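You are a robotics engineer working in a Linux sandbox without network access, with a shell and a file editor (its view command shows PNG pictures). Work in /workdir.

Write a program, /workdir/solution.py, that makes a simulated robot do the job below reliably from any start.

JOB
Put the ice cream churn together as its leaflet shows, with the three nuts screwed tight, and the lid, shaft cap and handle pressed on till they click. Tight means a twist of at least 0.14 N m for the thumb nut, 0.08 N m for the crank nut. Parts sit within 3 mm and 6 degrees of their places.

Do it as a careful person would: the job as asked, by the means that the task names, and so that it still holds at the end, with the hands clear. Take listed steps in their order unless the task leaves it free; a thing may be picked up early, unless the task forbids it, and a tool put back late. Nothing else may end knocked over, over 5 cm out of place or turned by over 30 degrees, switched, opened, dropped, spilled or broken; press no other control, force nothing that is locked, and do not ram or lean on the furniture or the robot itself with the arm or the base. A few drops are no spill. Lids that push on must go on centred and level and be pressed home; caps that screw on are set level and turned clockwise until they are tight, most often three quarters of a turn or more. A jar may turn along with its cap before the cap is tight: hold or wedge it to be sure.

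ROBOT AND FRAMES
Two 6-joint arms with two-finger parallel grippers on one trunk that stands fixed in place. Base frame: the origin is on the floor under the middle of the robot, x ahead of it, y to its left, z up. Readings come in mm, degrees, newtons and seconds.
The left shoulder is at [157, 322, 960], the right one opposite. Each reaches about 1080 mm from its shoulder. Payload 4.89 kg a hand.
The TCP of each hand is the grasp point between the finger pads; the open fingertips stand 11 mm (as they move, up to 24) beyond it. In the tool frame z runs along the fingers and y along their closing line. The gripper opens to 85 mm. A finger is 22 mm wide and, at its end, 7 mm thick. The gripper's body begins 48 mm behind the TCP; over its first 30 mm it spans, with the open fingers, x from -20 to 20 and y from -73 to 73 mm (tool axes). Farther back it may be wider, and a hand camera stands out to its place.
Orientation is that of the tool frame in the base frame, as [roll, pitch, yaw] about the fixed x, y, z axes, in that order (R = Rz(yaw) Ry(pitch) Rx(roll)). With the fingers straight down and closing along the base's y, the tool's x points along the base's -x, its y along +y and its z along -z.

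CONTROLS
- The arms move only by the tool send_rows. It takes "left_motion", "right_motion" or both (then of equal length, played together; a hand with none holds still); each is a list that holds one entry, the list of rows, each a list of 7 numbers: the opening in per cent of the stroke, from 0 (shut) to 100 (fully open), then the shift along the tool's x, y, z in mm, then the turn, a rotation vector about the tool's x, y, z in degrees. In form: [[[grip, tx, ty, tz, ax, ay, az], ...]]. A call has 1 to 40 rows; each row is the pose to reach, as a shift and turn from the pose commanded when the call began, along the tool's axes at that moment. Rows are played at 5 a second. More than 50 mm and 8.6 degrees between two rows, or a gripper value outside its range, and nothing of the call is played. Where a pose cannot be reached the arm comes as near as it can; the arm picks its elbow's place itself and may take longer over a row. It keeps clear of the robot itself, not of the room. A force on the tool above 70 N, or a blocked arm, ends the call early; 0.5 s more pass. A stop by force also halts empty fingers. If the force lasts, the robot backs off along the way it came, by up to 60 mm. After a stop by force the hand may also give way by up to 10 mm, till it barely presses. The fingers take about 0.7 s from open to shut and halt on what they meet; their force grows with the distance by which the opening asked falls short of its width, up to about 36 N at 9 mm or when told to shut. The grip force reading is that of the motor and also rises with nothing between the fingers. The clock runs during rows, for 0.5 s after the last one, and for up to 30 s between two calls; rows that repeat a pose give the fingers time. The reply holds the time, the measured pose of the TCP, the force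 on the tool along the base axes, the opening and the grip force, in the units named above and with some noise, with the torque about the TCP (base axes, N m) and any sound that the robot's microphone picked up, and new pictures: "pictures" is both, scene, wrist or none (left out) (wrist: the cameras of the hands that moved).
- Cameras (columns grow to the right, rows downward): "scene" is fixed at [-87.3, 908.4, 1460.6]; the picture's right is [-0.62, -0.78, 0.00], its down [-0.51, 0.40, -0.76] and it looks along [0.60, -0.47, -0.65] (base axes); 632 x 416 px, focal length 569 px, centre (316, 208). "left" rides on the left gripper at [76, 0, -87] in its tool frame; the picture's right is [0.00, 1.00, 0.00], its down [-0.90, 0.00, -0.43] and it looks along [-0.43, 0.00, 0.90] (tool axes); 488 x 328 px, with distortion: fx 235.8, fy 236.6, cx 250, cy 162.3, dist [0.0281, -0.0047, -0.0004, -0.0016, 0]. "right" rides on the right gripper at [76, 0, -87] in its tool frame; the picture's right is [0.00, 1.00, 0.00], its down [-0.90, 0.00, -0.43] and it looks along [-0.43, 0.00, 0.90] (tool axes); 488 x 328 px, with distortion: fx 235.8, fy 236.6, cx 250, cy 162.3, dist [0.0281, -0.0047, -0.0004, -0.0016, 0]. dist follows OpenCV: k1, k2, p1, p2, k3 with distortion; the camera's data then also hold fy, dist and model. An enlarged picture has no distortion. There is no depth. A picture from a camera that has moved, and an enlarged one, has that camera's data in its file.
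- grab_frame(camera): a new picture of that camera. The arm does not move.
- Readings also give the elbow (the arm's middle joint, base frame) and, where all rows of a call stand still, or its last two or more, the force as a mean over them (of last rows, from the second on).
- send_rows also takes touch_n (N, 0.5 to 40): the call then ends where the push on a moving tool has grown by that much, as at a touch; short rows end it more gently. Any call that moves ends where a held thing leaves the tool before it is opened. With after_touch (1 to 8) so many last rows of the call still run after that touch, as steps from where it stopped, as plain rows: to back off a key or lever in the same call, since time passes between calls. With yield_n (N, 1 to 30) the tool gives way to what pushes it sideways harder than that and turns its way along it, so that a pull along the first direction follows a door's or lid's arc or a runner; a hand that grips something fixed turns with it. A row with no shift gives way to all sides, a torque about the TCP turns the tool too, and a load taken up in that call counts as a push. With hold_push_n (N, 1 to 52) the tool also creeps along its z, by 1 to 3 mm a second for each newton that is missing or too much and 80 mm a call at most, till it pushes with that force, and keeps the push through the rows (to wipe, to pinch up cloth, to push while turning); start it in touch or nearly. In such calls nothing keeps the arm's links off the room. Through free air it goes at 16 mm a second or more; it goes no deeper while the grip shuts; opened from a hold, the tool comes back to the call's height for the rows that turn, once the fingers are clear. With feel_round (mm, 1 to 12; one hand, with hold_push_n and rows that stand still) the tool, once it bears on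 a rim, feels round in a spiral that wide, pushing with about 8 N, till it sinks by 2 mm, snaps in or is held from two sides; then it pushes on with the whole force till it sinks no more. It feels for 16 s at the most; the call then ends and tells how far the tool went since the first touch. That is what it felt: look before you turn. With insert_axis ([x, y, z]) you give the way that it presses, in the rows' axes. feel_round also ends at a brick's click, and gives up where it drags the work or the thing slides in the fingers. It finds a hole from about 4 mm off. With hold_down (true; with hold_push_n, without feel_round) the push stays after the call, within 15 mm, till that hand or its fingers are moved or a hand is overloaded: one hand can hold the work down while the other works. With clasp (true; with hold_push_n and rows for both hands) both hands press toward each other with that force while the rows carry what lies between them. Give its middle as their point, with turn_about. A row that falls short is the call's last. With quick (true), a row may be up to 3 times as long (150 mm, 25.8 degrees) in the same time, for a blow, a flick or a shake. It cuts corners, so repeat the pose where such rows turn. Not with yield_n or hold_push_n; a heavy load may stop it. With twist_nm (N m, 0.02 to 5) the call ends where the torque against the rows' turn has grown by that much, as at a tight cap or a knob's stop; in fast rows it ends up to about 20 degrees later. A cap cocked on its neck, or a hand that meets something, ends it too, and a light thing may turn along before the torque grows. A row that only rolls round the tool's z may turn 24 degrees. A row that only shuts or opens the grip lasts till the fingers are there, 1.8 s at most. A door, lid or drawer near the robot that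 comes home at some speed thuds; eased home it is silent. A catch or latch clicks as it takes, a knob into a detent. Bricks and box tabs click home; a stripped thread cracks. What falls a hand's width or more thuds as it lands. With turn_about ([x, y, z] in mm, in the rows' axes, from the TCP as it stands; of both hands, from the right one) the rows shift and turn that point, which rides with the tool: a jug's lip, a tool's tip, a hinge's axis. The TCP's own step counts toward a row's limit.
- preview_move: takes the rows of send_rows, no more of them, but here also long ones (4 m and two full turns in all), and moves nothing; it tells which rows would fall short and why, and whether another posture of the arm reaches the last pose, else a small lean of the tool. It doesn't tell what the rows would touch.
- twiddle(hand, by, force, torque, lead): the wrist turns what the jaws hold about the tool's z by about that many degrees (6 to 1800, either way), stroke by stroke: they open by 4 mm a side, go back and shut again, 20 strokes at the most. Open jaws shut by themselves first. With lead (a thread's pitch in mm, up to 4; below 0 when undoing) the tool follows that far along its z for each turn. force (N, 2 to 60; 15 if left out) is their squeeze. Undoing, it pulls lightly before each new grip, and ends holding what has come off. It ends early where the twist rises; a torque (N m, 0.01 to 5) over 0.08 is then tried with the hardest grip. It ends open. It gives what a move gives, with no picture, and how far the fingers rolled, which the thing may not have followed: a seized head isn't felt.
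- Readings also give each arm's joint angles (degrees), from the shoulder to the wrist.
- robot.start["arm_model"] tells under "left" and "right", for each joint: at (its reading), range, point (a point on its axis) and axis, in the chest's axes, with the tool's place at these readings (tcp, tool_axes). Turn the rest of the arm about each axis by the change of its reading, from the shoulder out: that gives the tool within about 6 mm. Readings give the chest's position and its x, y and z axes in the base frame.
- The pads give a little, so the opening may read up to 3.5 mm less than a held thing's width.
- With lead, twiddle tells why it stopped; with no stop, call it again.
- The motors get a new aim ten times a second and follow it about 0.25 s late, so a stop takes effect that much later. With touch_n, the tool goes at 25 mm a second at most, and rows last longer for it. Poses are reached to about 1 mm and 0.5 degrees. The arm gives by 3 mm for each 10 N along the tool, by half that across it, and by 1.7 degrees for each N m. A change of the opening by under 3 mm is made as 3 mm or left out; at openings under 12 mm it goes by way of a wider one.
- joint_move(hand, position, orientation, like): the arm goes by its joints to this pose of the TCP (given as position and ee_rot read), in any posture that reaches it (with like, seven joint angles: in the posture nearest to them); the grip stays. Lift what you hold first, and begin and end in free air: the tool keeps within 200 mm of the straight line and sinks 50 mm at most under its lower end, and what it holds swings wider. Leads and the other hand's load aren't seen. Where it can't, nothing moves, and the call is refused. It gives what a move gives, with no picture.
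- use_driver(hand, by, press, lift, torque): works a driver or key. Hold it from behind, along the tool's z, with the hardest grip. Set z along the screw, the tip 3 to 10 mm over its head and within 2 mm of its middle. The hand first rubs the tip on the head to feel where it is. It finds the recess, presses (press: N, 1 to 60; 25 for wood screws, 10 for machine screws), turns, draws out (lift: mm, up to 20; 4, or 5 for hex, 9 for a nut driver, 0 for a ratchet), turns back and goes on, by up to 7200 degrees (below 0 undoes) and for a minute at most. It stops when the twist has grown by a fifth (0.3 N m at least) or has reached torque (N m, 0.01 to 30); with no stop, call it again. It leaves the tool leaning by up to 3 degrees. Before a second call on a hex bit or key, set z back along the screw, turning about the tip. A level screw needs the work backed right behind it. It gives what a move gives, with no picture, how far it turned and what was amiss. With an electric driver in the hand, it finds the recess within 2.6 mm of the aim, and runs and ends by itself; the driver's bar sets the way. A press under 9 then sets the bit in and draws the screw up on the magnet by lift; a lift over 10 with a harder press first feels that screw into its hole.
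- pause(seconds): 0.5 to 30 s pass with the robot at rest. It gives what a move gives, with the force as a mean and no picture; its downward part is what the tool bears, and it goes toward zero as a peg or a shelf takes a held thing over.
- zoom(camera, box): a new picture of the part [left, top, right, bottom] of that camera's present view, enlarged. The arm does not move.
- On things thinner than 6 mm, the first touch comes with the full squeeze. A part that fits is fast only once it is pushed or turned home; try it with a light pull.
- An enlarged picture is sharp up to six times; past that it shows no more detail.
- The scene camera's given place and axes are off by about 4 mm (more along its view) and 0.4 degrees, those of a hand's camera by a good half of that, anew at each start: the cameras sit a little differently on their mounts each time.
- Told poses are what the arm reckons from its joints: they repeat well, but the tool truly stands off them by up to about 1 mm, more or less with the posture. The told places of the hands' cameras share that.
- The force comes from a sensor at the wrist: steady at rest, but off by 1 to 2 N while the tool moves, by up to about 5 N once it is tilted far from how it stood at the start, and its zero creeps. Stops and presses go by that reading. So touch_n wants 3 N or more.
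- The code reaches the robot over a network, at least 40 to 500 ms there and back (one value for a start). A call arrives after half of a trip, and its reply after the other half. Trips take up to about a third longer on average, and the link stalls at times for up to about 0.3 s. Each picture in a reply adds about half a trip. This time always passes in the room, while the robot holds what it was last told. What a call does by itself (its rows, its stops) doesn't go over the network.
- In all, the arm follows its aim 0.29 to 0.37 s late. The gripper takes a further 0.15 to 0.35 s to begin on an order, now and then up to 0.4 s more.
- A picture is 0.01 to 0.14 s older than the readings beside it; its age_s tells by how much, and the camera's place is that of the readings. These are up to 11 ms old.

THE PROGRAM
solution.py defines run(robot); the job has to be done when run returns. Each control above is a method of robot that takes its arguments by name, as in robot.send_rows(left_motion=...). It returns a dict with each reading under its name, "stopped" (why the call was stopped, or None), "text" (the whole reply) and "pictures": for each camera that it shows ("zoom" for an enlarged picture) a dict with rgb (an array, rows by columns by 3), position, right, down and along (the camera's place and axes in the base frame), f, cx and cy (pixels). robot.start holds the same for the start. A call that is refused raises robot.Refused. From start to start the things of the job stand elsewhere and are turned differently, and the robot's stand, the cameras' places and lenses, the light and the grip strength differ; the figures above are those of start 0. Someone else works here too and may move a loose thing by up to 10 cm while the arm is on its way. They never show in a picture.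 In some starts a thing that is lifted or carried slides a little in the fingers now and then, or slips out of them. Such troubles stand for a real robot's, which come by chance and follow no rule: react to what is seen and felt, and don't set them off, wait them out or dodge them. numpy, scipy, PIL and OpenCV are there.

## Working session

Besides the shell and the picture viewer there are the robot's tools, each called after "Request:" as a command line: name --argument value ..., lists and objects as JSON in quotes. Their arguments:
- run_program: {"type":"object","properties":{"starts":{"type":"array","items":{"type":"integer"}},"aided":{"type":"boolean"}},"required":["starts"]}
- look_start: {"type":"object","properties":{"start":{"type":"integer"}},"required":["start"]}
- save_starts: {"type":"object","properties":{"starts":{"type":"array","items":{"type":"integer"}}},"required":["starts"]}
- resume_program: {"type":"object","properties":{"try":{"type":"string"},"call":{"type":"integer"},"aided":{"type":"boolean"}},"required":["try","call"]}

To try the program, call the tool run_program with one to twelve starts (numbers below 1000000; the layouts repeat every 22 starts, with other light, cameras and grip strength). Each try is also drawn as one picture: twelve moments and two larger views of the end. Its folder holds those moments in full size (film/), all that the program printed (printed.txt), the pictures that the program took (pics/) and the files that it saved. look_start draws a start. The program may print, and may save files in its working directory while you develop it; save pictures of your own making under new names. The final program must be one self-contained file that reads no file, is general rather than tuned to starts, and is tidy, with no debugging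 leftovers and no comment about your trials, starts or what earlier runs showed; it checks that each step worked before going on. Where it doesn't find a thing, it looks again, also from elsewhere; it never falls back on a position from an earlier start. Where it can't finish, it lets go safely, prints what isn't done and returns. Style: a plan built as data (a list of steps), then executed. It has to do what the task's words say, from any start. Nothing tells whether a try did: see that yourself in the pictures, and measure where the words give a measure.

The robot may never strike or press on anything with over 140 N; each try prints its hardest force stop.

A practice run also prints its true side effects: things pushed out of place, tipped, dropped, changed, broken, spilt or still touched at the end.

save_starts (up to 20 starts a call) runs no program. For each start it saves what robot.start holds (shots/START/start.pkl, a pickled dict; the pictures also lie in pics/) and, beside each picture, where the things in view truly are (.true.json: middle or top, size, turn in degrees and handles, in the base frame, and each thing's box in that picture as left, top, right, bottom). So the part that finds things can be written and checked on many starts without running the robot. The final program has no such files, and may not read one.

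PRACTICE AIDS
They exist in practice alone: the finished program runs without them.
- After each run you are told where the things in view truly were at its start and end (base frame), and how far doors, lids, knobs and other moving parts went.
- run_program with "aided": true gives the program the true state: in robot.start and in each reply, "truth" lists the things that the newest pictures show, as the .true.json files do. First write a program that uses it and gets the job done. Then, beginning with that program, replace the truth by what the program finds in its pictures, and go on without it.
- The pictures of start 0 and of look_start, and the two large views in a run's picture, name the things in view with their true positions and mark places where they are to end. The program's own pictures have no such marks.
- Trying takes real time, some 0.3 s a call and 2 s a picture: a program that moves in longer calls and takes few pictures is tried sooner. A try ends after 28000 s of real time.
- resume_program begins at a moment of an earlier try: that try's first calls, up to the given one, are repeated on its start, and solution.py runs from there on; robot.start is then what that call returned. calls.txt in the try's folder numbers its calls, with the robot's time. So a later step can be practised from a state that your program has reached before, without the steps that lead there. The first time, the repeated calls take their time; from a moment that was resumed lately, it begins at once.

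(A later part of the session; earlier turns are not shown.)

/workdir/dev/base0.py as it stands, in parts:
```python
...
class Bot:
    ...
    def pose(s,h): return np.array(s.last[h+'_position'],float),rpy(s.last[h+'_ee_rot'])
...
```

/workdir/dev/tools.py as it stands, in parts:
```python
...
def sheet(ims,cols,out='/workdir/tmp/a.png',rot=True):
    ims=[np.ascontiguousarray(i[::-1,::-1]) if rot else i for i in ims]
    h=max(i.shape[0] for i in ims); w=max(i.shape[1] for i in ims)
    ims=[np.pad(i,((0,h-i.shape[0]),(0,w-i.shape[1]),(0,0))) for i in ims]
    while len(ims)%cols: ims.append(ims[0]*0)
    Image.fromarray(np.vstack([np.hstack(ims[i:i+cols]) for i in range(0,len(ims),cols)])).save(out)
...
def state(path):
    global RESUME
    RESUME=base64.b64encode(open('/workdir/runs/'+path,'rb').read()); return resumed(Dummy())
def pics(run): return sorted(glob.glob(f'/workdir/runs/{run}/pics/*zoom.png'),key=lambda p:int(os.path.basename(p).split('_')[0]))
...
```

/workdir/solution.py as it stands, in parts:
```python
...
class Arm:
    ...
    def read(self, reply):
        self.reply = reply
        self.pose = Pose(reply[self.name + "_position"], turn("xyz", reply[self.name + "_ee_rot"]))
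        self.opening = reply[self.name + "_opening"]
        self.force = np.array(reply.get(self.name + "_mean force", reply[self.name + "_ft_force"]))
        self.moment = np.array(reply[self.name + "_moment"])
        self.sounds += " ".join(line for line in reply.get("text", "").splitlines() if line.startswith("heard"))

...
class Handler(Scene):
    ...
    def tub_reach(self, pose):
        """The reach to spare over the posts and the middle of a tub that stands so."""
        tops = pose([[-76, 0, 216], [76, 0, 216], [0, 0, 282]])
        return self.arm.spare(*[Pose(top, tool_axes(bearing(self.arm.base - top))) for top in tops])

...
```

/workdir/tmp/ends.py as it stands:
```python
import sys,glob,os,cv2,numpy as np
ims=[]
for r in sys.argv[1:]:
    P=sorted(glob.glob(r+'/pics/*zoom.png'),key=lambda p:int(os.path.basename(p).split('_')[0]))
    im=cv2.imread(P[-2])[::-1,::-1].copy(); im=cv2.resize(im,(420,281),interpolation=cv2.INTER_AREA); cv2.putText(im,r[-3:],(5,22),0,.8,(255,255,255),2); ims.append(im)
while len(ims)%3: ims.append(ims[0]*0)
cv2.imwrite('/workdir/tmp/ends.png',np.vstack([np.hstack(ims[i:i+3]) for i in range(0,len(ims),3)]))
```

View /workdir/tmp/ends.png

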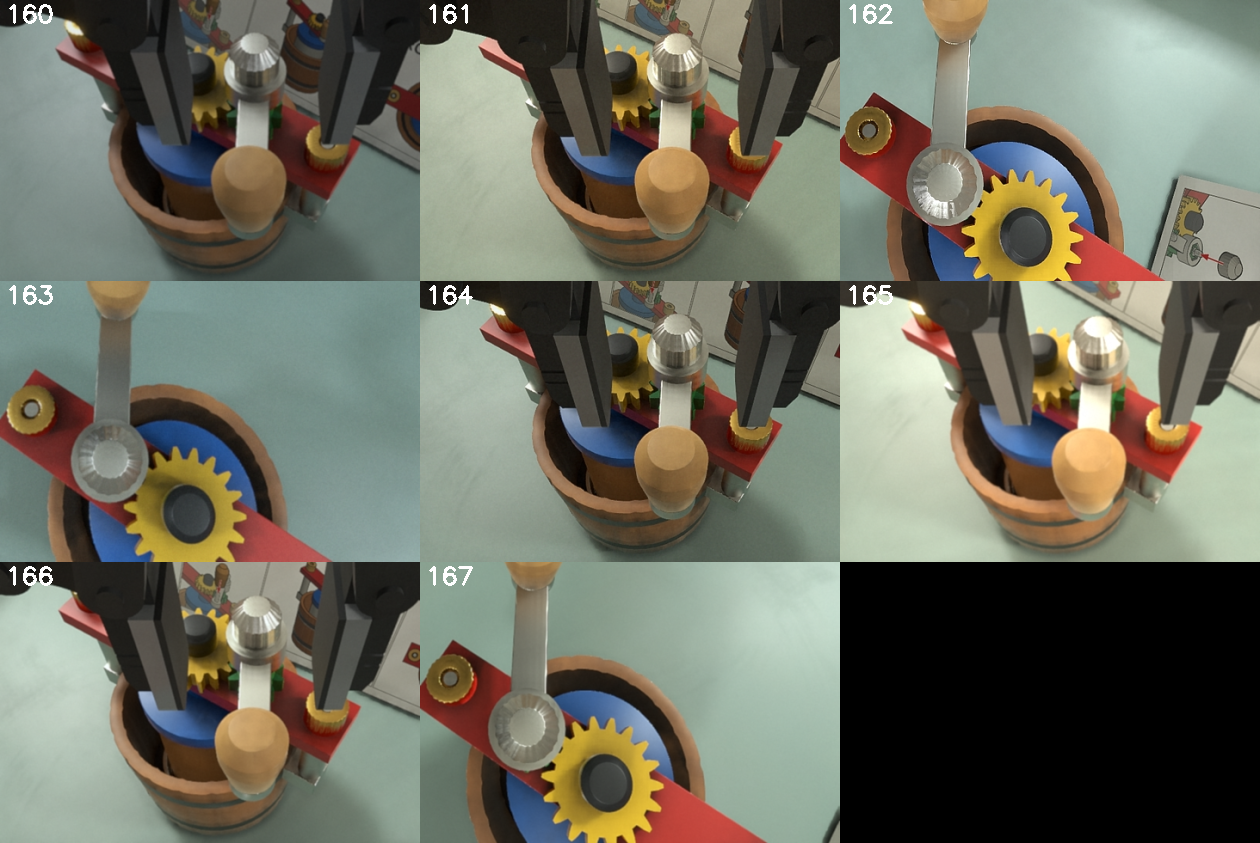

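Request:
run_program --starts '[168,169,170,171,172,173,174,175]'

```text
start 168: the program ran to its end; ended at 1208 s after 603 calls; force stops 0; side effects: none; picture: runs/040_start168/film.png
truly, at the start (base frame, mm): churn tub middle [586.0, 435.0, 820.0], turned 88.0 degrees; churn canister middle [669.0, 247.0, 794.0], turned 179.0 degrees; churn dasher middle [651.0, 661.0, 814.0], turned 79.0 degrees; gear bridge middle [422.0, 370.0, 770.0], turned 132.0 degrees; large gear middle [493.0, 575.0, 745.0], turned -149.0 degrees; small gear middle [622.0, 106.0, 760.0], turned -132.0 degrees; churn crank middle [454.0, 216.0, 753.0], turned 159.0 degrees; canister lid middle [487.0, 730.0, 751.0], turned 80.0 degrees; thumb nut middle [622.0, 574.0, 747.0], turned 163.0 degrees; thumb nut middle [387.0, 698.0, 747.0], turned -180.0 degrees; shaft cap middle [485.0, 480.0, 747.0], turned 46.0 degrees; crank nut middle [576.0, 180.0, 748.0], turned -168.0 degrees; crank handle middle [410.0, 73.0, 752.0], turned 122.0 degrees
truly, at the end (base frame, mm): churn tub middle [586.0, 437.0, 820.0], turned 89.0 degrees; churn canister middle [586.0, 437.0, 806.0], turned -165.0 degrees; churn dasher middle [586.0, 430.0, 831.0], turned 9.0 degrees; gear bridge middle [586.0, 437.0, 908.0], turned -91.0 degrees; large gear middle [585.0, 437.0, 893.0], turned 116.0 degrees; small gear middle [585.0, 402.0, 908.0], turned 83.0 degrees; churn crank middle [557.0, 387.0, 926.0], turned -152.0 degrees; canister lid middle [586.0, 437.0, 864.0], turned 50.0 degrees; thumb nut middle [587.0, 513.0, 895.0], turned 167.0 degrees; thumb nut middle [585.0, 361.0, 895.0], turned 138.0 degrees; shaft cap middle [585.0, 437.0, 905.0], turned -6.0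 degrees; crank nut middle [585.0, 402.0, 937.0], turned -137.0 degrees; crank handle middle [526.0, 371.0, 939.0], turned -46.0 degrees; churn leaflet middle [827.0, 415.0, 873.0], turned -90.0 degrees
The churn is put together.

start 169: the program ran to its end; ended at 1418 s after 713 calls; force stops 0; side effects: none; picture: runs/040_start169/film.png
truly, at the start (base frame, mm): churn tub middle [807.0, 16.0, 820.0], turned 149.0 degrees; churn canister middle [925.0, 106.0, 794.0], turned -142.0 degrees; churn dasher middle [1017.0, 185.0, 814.0], turned -118.0 degrees; gear bridge middle [826.0, 247.0, 770.0], turned -142.0 degrees; large gear middle [900.0, 417.0, 745.0], turned 164.0 degrees; small gear middle [555.0, -86.0, 760.0], turned -155.0 degrees; churn crank middle [654.0, -177.0, 753.0], turned -96.0 degrees; canister lid middle [975.0, 307.0, 751.0], turned -139.0 degrees; thumb nut middle [630.0, 114.0, 747.0], turned 151.0 degrees; thumb nut middle [690.0, 144.0, 747.0], turned -114.0 degrees; shaft cap middle [884.0, 193.0, 747.0], turned 104.0 degrees; crank nut middle [699.0, 94.0, 748.0], turned 40.0 degrees; crank handle middle [634.0, -81.0, 752.0], turned -92.0 degrees
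truly, at the end (base frame, mm): churn tub middle [735.0, -8.0, 820.0], turned 170.0 degrees; churn canister middle [736.0, -8.0, 806.0], turned -163.0 degrees; churn dasher middle [738.0, -1.0, 830.0], turned 171.0 degrees; gear bridge middle [736.0, -9.0, 908.0], turned 170.0 degrees; large gear middle [736.0, -8.0, 893.0], turned 38.0 degrees; small gear middle [701.0, -3.0, 908.0], turned -17.0 degrees; churn crank middle [691.0, 28.0, 926.0], turned 108.0 degrees; canister lid middle [736.0, -8.0, 864.0], turned -154.0 degrees; thumb nut middle [810.0, -21.0, 895.0], turned 136.0 degrees; thumb nut middle [661.0, 5.0, 895.0], turned -132.0 degrees; shaft cap middle [736.0, -8.0, 905.0], turned 110.0 degrees; crank nut middle [702.0, -3.0, 937.0], turned 33.0 degrees; crank handle middle [681.0, 61.0, 939.0], turned -172.0 degrees; churn leaflet middle [984.0, -115.0, 873.0], turned -135.0 degrees
the shaft cap slipped out of the fingers
The churn is put together.

start 170: the program ran to its end; ended at 1275 s after 603 calls; force stops 0; side effects: none; picture: runs/040_start170/film.png
truly, at the start (base frame, mm): churn tub middle [638.0, 485.0, 820.0], turned -91.0 degrees; churn canister middle [557.0, 631.0, 794.0], turned 162.0 degrees; churn dasher middle [472.0, 744.0, 814.0], turned 99.0 degrees; gear bridge middle [426.0, 470.0, 770.0], turned -85.0 degrees; large gear middle [697.0, 770.0, 745.0], turned -78.0 degrees; small gear middle [507.0, 161.0, 760.0], turned -32.0 degrees; churn crank middle [636.0, 339.0, 753.0], turned -2.0 degrees; canister lid middle [597.0, 740.0, 751.0], turned -87.0 degrees; thumb nut middle [474.0, 618.0, 747.0], turned -37.0 degrees; thumb nut middle [367.0, 432.0, 747.0], turned 93.0 degrees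; shaft cap middle [386.0, 734.0, 747.0], turned -129.0 degrees; crank nut middle [407.0, 246.0, 748.0], turned -43.0 degrees; crank handle middle [514.0, 348.0, 752.0], turned -156.0 degrees
truly, at the end (base frame, mm): churn tub middle [638.0, 483.0, 820.0], turned -91.0 degrees; churn canister middle [638.0, 483.0, 806.0], turned 145.0 degrees; churn dasher middle [638.0, 476.0, 830.0], turned 7.0 degrees; gear bridge middle [638.0, 484.0, 908.0], turned -91.0 degrees; large gear middle [637.0, 483.0, 893.0], turned -126.0 degrees; small gear middle [637.0, 449.0, 908.0], turned 85.0 degrees; churn crank middle [609.0, 433.0, 926.0], turned -151.0 degrees; canister lid middle [638.0, 483.0, 864.0], turned -118.0 degrees; thumb nut middle [637.0, 407.0, 895.0], turned -59.0 degrees; thumb nut middle [639.0, 559.0, 895.0], turned 92.0 degrees; shaft cap middle [637.0, 483.0, 905.0], turned 150.0 degrees; crank nut middle [637.0, 449.0, 937.0], turned -5.0 degrees; crank handle middle [579.0, 416.0, 939.0], turned -20.0 degrees; churn leaflet middle [819.0, 464.0, 873.0], turned -90.0 degrees
the crank slipped out of the fingers
The churn is put together.

start 171: the program ran to its end; ended at 1230 s after 591 calls; force stops 0; side effects: none; picture: runs/040_start171/film.png
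truly, at the start (base frame, mm): churn tub middle [630.0, 576.0, 820.0], turned 0.0 degrees; churn canister middle [705.0, 724.0, 794.0], turned -111.0 degrees; churn dasher middle [784.0, 910.0, 814.0], turned 124.0 degrees; gear bridge middle [495.0, 280.0, 770.0], turned 0.0 degrees; large gear middle [498.0, 728.0, 745.0], turned 117.0 degrees; small gear middle [575.0, 741.0, 760.0], turned 90.0 degrees; churn crank middle [656.0, 412.0, 753.0], turned -40.0 degrees; canister lid middle [473.0, 884.0, 751.0], turned -79.0 degrees; thumb nut middle [438.0, 712.0, 747.0], turned 3.0 degrees; thumb nut middle [426.0, 659.0, 747.0], turned -43.0 degrees; shaft cap middle [550.0, 810.0, 747.0], turned -18.0 degrees; crank nut middle [488.0, 576.0, 748.0], turned 152.0 degrees; crank handle middle [429.0, 545.0, 752.0], turned -125.0 degrees
truly, at the end (base frame, mm): churn tub middle [628.0, 575.0, 820.0], turned -2.0 degrees; churn canister middle [627.0, 574.0, 806.0], turned -119.0 degrees; churn dasher middle [633.0, 571.0, 830.0], turned 54.0 degrees; gear bridge middle [627.0, 575.0, 908.0], turned 177.0 degrees; large gear middle [628.0, 575.0, 893.0], turned 42.0 degrees; small gear middle [592.0, 577.0, 908.0], turned 172.0 degrees; churn crank middle [577.0, 605.0, 926.0], turned 117.0 degrees; canister lid middle [627.0, 574.0, 864.0], turned -111.0 degrees; thumb nut middle [704.0, 572.0, 895.0], turned -37.0 degrees; thumb nut middle [552.0, 578.0, 895.0], turned -64.0 degrees; shaft cap middle [628.0, 575.0, 905.0], turned -91.0 degrees; crank nut middle [592.0, 577.0, 937.0], turned 153.0 degrees; crank handle middle [561.0, 636.0, 939.0], turned -40.0 degrees; churn leaflet middle [877.0, 615.0, 873.0], turned -90.0 degrees
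The churn is put together.

start 172: the program ran to its end; ended at 1669 s after 787 calls; force stops 0; side effects: none; picture: runs/040_start172/film.png
truly, at the start (base frame, mm): churn tub middle [702.0, 26.0, 820.0], turned -135.0 degrees; churn canister middle [854.0, 122.0, 794.0], turned -138.0 degrees; churn dasher middle [742.0, 275.0, 814.0], turned 41.0 degrees; gear bridge middle [619.0, 163.0, 770.0], turned -133.0 degrees; large gear middle [484.0, 47.0, 745.0], turned -171.0 degrees; small gear middle [545.0, -104.0, 760.0], turned -1.0 degrees; churn crank middle [644.0, -96.0, 753.0], turned -43.0 degrees; canister lid middle [805.0, 395.0, 751.0], turned -33.0 degrees; thumb nut middle [809.0, 202.0, 747.0], turned -63.0 degrees; thumb nut middle [612.0, 77.0, 747.0], turned -90.0 degrees; shaft cap middle [584.0, 206.0, 747.0], turned 13.0 degrees; crank nut middle [691.0, 164.0, 748.0], turned -165.0 degrees; crank handle middle [625.0, -171.0, 752.0], turned -99.0 degrees; churn leaflet middle [930.0, -73.0, 873.0], turned -136.0 degrees
truly, at the end (base frame, mm): churn tub middle [702.0, 26.0, 820.0], turned -136.0 degrees; churn canister middle [703.0, 26.0, 806.0], turned -154.0 degrees; churn dasher middle [697.0, 23.0, 831.0], turned -57.0 degrees; gear bridge middle [703.0, 26.0, 908.0], turned -137.0 degrees; large gear middle [703.0, 27.0, 893.0], turned 110.0 degrees; small gear middle [678.0, 2.0, 908.0], turned -142.0 degrees; churn crank middle [647.0, 12.0, 926.0], turned 162.0 degrees; canister lid middle [703.0, 26.0, 864.0], turned -64.0 degrees; thumb nut middle [647.0, -26.0, 895.0], turned -102.0 degrees; thumb nut middle [757.0, 78.0, 895.0], turned -102.0 degrees; shaft cap middle [703.0, 27.0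, 905.0], turned -70.0 degrees; crank nut middle [678.0, 2.0, 937.0], turned 178.0 degrees; crank handle middle [614.0, 22.0, 939.0], turned -121.0 degrees; churn leaflet middle [930.0, -73.0, 873.0], turned -136.0 degrees
the large gear does not go onto its seat
the crank does not go onto its seat
The churn is put together.

start 173: the program ran to its end; ended at 1235 s after 624 calls; force stops 0; side effects: none; picture: runs/040_start173/film.png
truly, at the start (base frame, mm): churn tub middle [621.0, -88.0, 820.0], turned 148.0 degrees; churn canister middle [796.0, 31.0, 794.0], turned -168.0 degrees; churn dasher middle [762.0, 332.0, 814.0], turned -50.0 degrees; gear bridge middle [548.0, 106.0, 770.0], turned -137.0 degrees; large gear middle [945.0, 158.0, 745.0], turned -111.0 degrees; small gear middle [630.0, 223.0, 760.0], turned 4.0 degrees; churn crank middle [549.0, -269.0, 753.0], turned 46.0 degrees; canister lid middle [748.0, 220.0, 751.0], turned -130.0 degrees; thumb nut middle [846.0, 190.0, 747.0], turned -157.0 degrees; thumb nut middle [889.0, 211.0, 747.0], turned 26.0 degrees; shaft cap middle [567.0, 52.0, 747.0], turned 57.0 degrees; crank nut middle [359.0, -120.0, 748.0], turned 64.0 degrees; crank handle middle [472.0, 115.0, 752.0], turned 134.0 degrees; churn leaflet middle [821.0, -194.0, 873.0], turned -135.0 degrees
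truly, at the end (base frame, mm): churn tub middle [622.0, -88.0, 820.0], turned 146.0 degrees; churn canister middle [623.0, -88.0, 806.0], turned 174.0 degrees; churn dasher middle [620.0, -82.0, 830.0], turned -154.0 degrees; gear bridge middle [622.0, -89.0, 908.0], turned 146.0 degrees; large gear middle [624.0, -89.0, 893.0], turned 134.0 degrees; small gear middle [593.0, -69.0, 908.0], turned 140.0 degrees; churn crank middle [596.0, -37.0, 926.0], turned 85.0 degrees; canister lid middle [623.0, -88.0, 864.0], turned -163.0 degrees; thumb nut middle [685.0, -130.0, 895.0], turned 168.0 degrees; thumb nut middle [559.0, -46.0, 895.0], turned -14.0 degrees; shaft cap middle [624.0, -89.0, 905.0], turned -18.0 degrees; crank nut middle [593.0, -69.0, 937.0], turned 79.0 degrees; crank handle middle [598.0, -2.0, 939.0], turned -102.0 degrees; churn leaflet middle [821.0, -194.0, 873.0], turned -135.0 degrees
the large gear has missed its seat
the crank slipped out of the fingers
The churn is put together.

start 174: the program ran to its end; ended at 1278 s after 619 calls; force stops 0; side effects: none; picture: runs/040_start174/film.png
truly, at the start (base frame, mm): churn tub middle [708.0, -33.0, 820.0], turned 28.0 degrees; churn canister middle [768.0, 132.0, 794.0], turned -43.0 degrees; churn dasher middle [939.0, 164.0, 814.0], turned 34.0 degrees; gear bridge middle [633.0, 154.0, 770.0], turned 26.0 degrees; large gear middle [872.0, 227.0, 745.0], turned 68.0 degrees; small gear middle [404.0, -27.0, 760.0], turned -45.0 degrees; churn crank middle [354.0, -92.0, 753.0], turned -178.0 degrees; canister lid middle [828.0, 362.0, 751.0], turned 148.0 degrees; thumb nut middle [844.0, 99.0, 747.0], turned -72.0 degrees; thumb nut middle [471.0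, -13.0, 747.0], turned -20.0 degrees; shaft cap middle [782.0, 271.0, 747.0], turned 136.0 degrees; crank nut middle [577.0, -115.0, 748.0], turned 140.0 degrees; crank handle middle [494.0, 83.0, 752.0], turned 91.0 degrees
truly, at the end (base frame, mm): churn tub middle [707.0, -35.0, 820.0], turned 28.0 degrees; churn canister middle [707.0, -34.0, 806.0], turned -56.0 degrees; churn dasher middle [705.0, -41.0, 830.0], turned -16.0 degrees; gear bridge middle [707.0, -33.0, 908.0], turned -152.0 degrees; large gear middle [707.0, -34.0, 893.0], turned -28.0 degrees; small gear middle [676.0, -50.0, 908.0], turned 24.0 degrees; churn crank middle [649.0, -33.0, 926.0], turned 148.0 degrees; canister lid middle [707.0, -34.0, 864.0], turned 118.0 degrees; thumb nut middle [639.0, -71.0, 895.0], turned -118.0 degrees; thumb nut middle [774.0, 1.0, 895.0], turned -13.0 degrees; shaft cap middle [707.0, -34.0, 905.0], turned 60.0 degrees; crank nut middle [676.0, -50.0, 937.0], turned 161.0 degrees; crank handle middle [619.0, -15.0, 939.0], turned -171.0 degrees; churn leaflet middle [878.0, -150.0, 873.0], turned -135.0 degrees
The churn is put together.

start 175: the program ran to its end; ended at 1154 s after 564 calls; force stops 0; side effects: none; picture: runs/040_start175/film.png
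truly, at the start (base frame, mm): churn tub middle [708.0, 44.0, 820.0], turned -141.0 degrees; churn canister middle [662.0, 327.0, 794.0], turned -150.0 degrees; churn dasher middle [944.0, 177.0, 814.0], turned -6.0 degrees; gear bridge middle [505.0, 61.0, 770.0], turned -165.0 degrees; large gear middle [574.0, -63.0, 745.0], turned -72.0 degrees; small gear middle [642.0, -90.0, 760.0], turned -36.0 degrees; churn crank middle [361.0, -26.0, 753.0], turned 73.0 degrees; canister lid middle [828.0, 153.0, 751.0], turned 138.0 degrees; thumb nut middle [841.0, 336.0, 747.0], turned 124.0 degrees; thumb nut middle [550.0, 208.0, 747.0], turned -91.0 degrees; shaft cap middle [874.0, 289.0, 747.0], turned 21.0 degrees; crank nut middle [602.0, -132.0, 748.0], turned 54.0 degrees; crank handle middle [387.0, -110.0, 753.0], turned -163.0 degrees; churn leaflet middle [843.0, -114.0, 873.0], turned -135.0 degrees
truly, at the end (base frame, mm): churn tub middle [707.0, 45.0, 820.0], turned -143.0 degrees; churn canister middle [707.0, 45.0, 806.0], turned -171.0 degrees; churn dasher middle [700.0, 43.0, 831.0], turned -67.0 degrees; gear bridge middle [707.0, 46.0, 908.0], turned -143.0 degrees; large gear middle [707.0, 46.0, 893.0], turned -19.0 degrees; small gear middle [679.0, 25.0, 908.0], turned 33.0 degrees; churn crank middle [649.0, 37.0, 926.0], turned 157.0 degrees; canister lid middle [707.0, 45.0, 864.0], turned 121.0 degrees; thumb nut middle [646.0, -1.0, 895.0], turned 91.0 degrees; thumb nut middle [767.0, 91.0, 895.0], turned -102.0 degrees; shaft cap middle [707.0, 46.0, 905.0], turned -33.0 degrees; crank nut middle [679.0, 25.0, 937.0], turned 68.0 degrees; crank handle middle [617.0, 51.0, 939.0], turned -28.0 degrees; churn leaflet middle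 [843.0, -114.0, 873.0], turned -135.0 degrees
The churn is put together.
```

```bash
cd /workdir; cmp solution.py runs/040_start175/solution.py && cmp solution.py runs/039_start160/solution.py && echo "same file as tried"; python3 tmp/ends.py runs/040_*; cat runs/039_*/printed.txt runs/040_*/printed.txt | sort | uniq -c; cat > tmp/t12.py <<'E'
exec(open('/workdir/dev/tools.py').read())
s=state('036_start147/'+sorted((p for p in os.listdir('/workdir/runs/036_start147') if p.startswith('state_')),key=lambda p:int(p[6:-4]))[2])
print('reach to spare at the tub\'s first place in this layout:',round(s.tub_reach(s.tub.pose),1),s.tub.pose.p)
P=pics('040_start169')[15:27]
sheet([cv2.resize(np.array(Image.open(p).convert('RGB')),(320,214)) for p in P],4)
E
python3 tmp/t12.py
```

```text
same file as tried
     16 The churn is put together.
      1 the crank does not go onto its seat
      1 the crank nut sticks high on its thread
      3 the crank slipped out of the fingers
      1 the dasher does not go onto its seat
      1 the fingers missed the lid
      1 the fingers missed the shaft cap
      1 the large gear does not go onto its seat
      1 the large gear has missed its seat
      1 the second thumb nut slipped out of the fingers
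      1 the shaft cap slipped out of the fingers
reach to spare at the tub's first place in this layout: -35.1 [806.46  15.62 739.99]
```

View /workdir/tmp/ends.png

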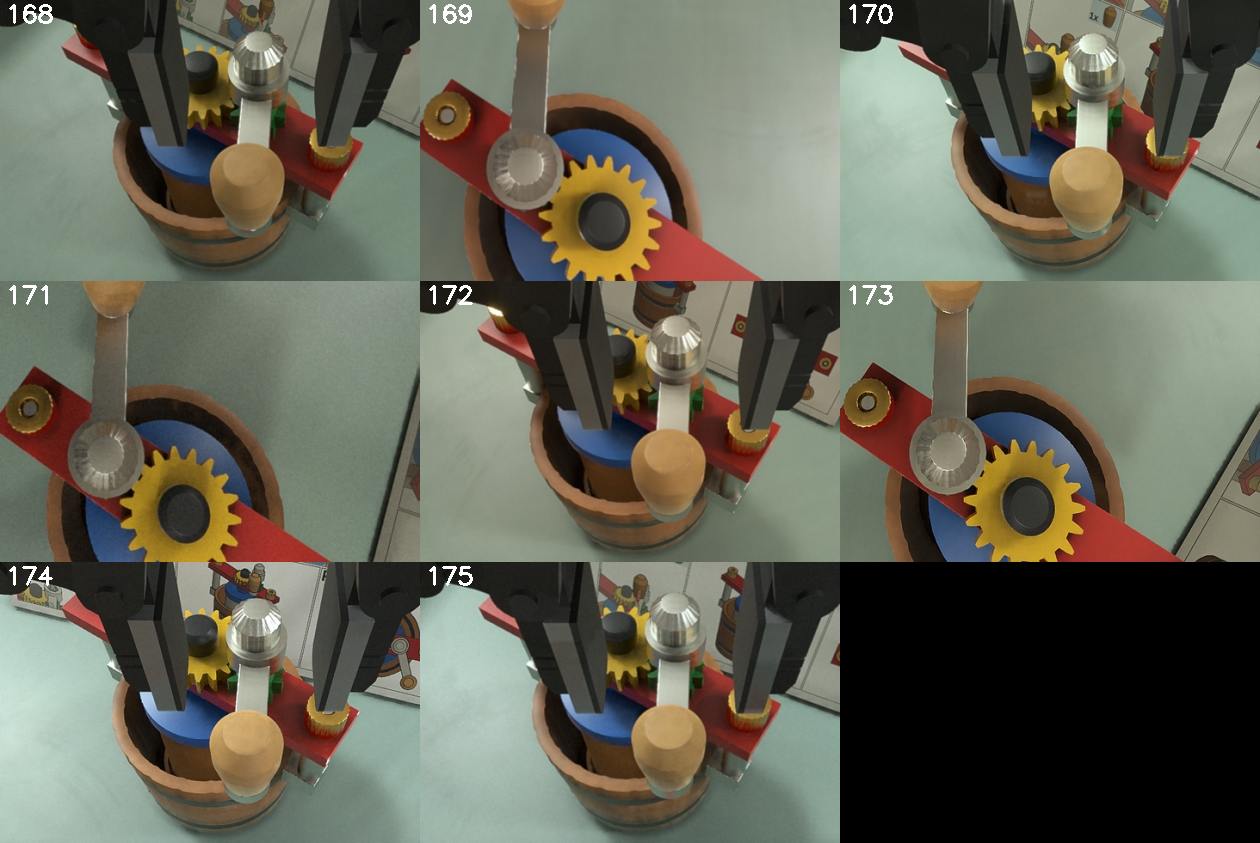

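View /workdir/tmp/a.png

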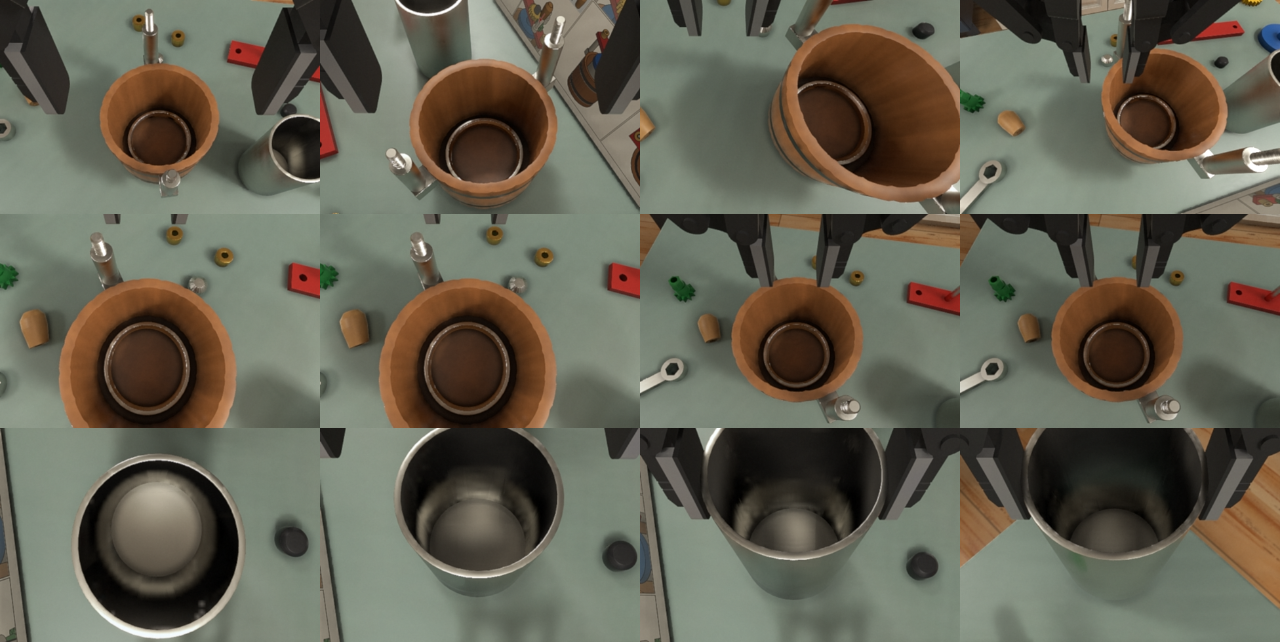

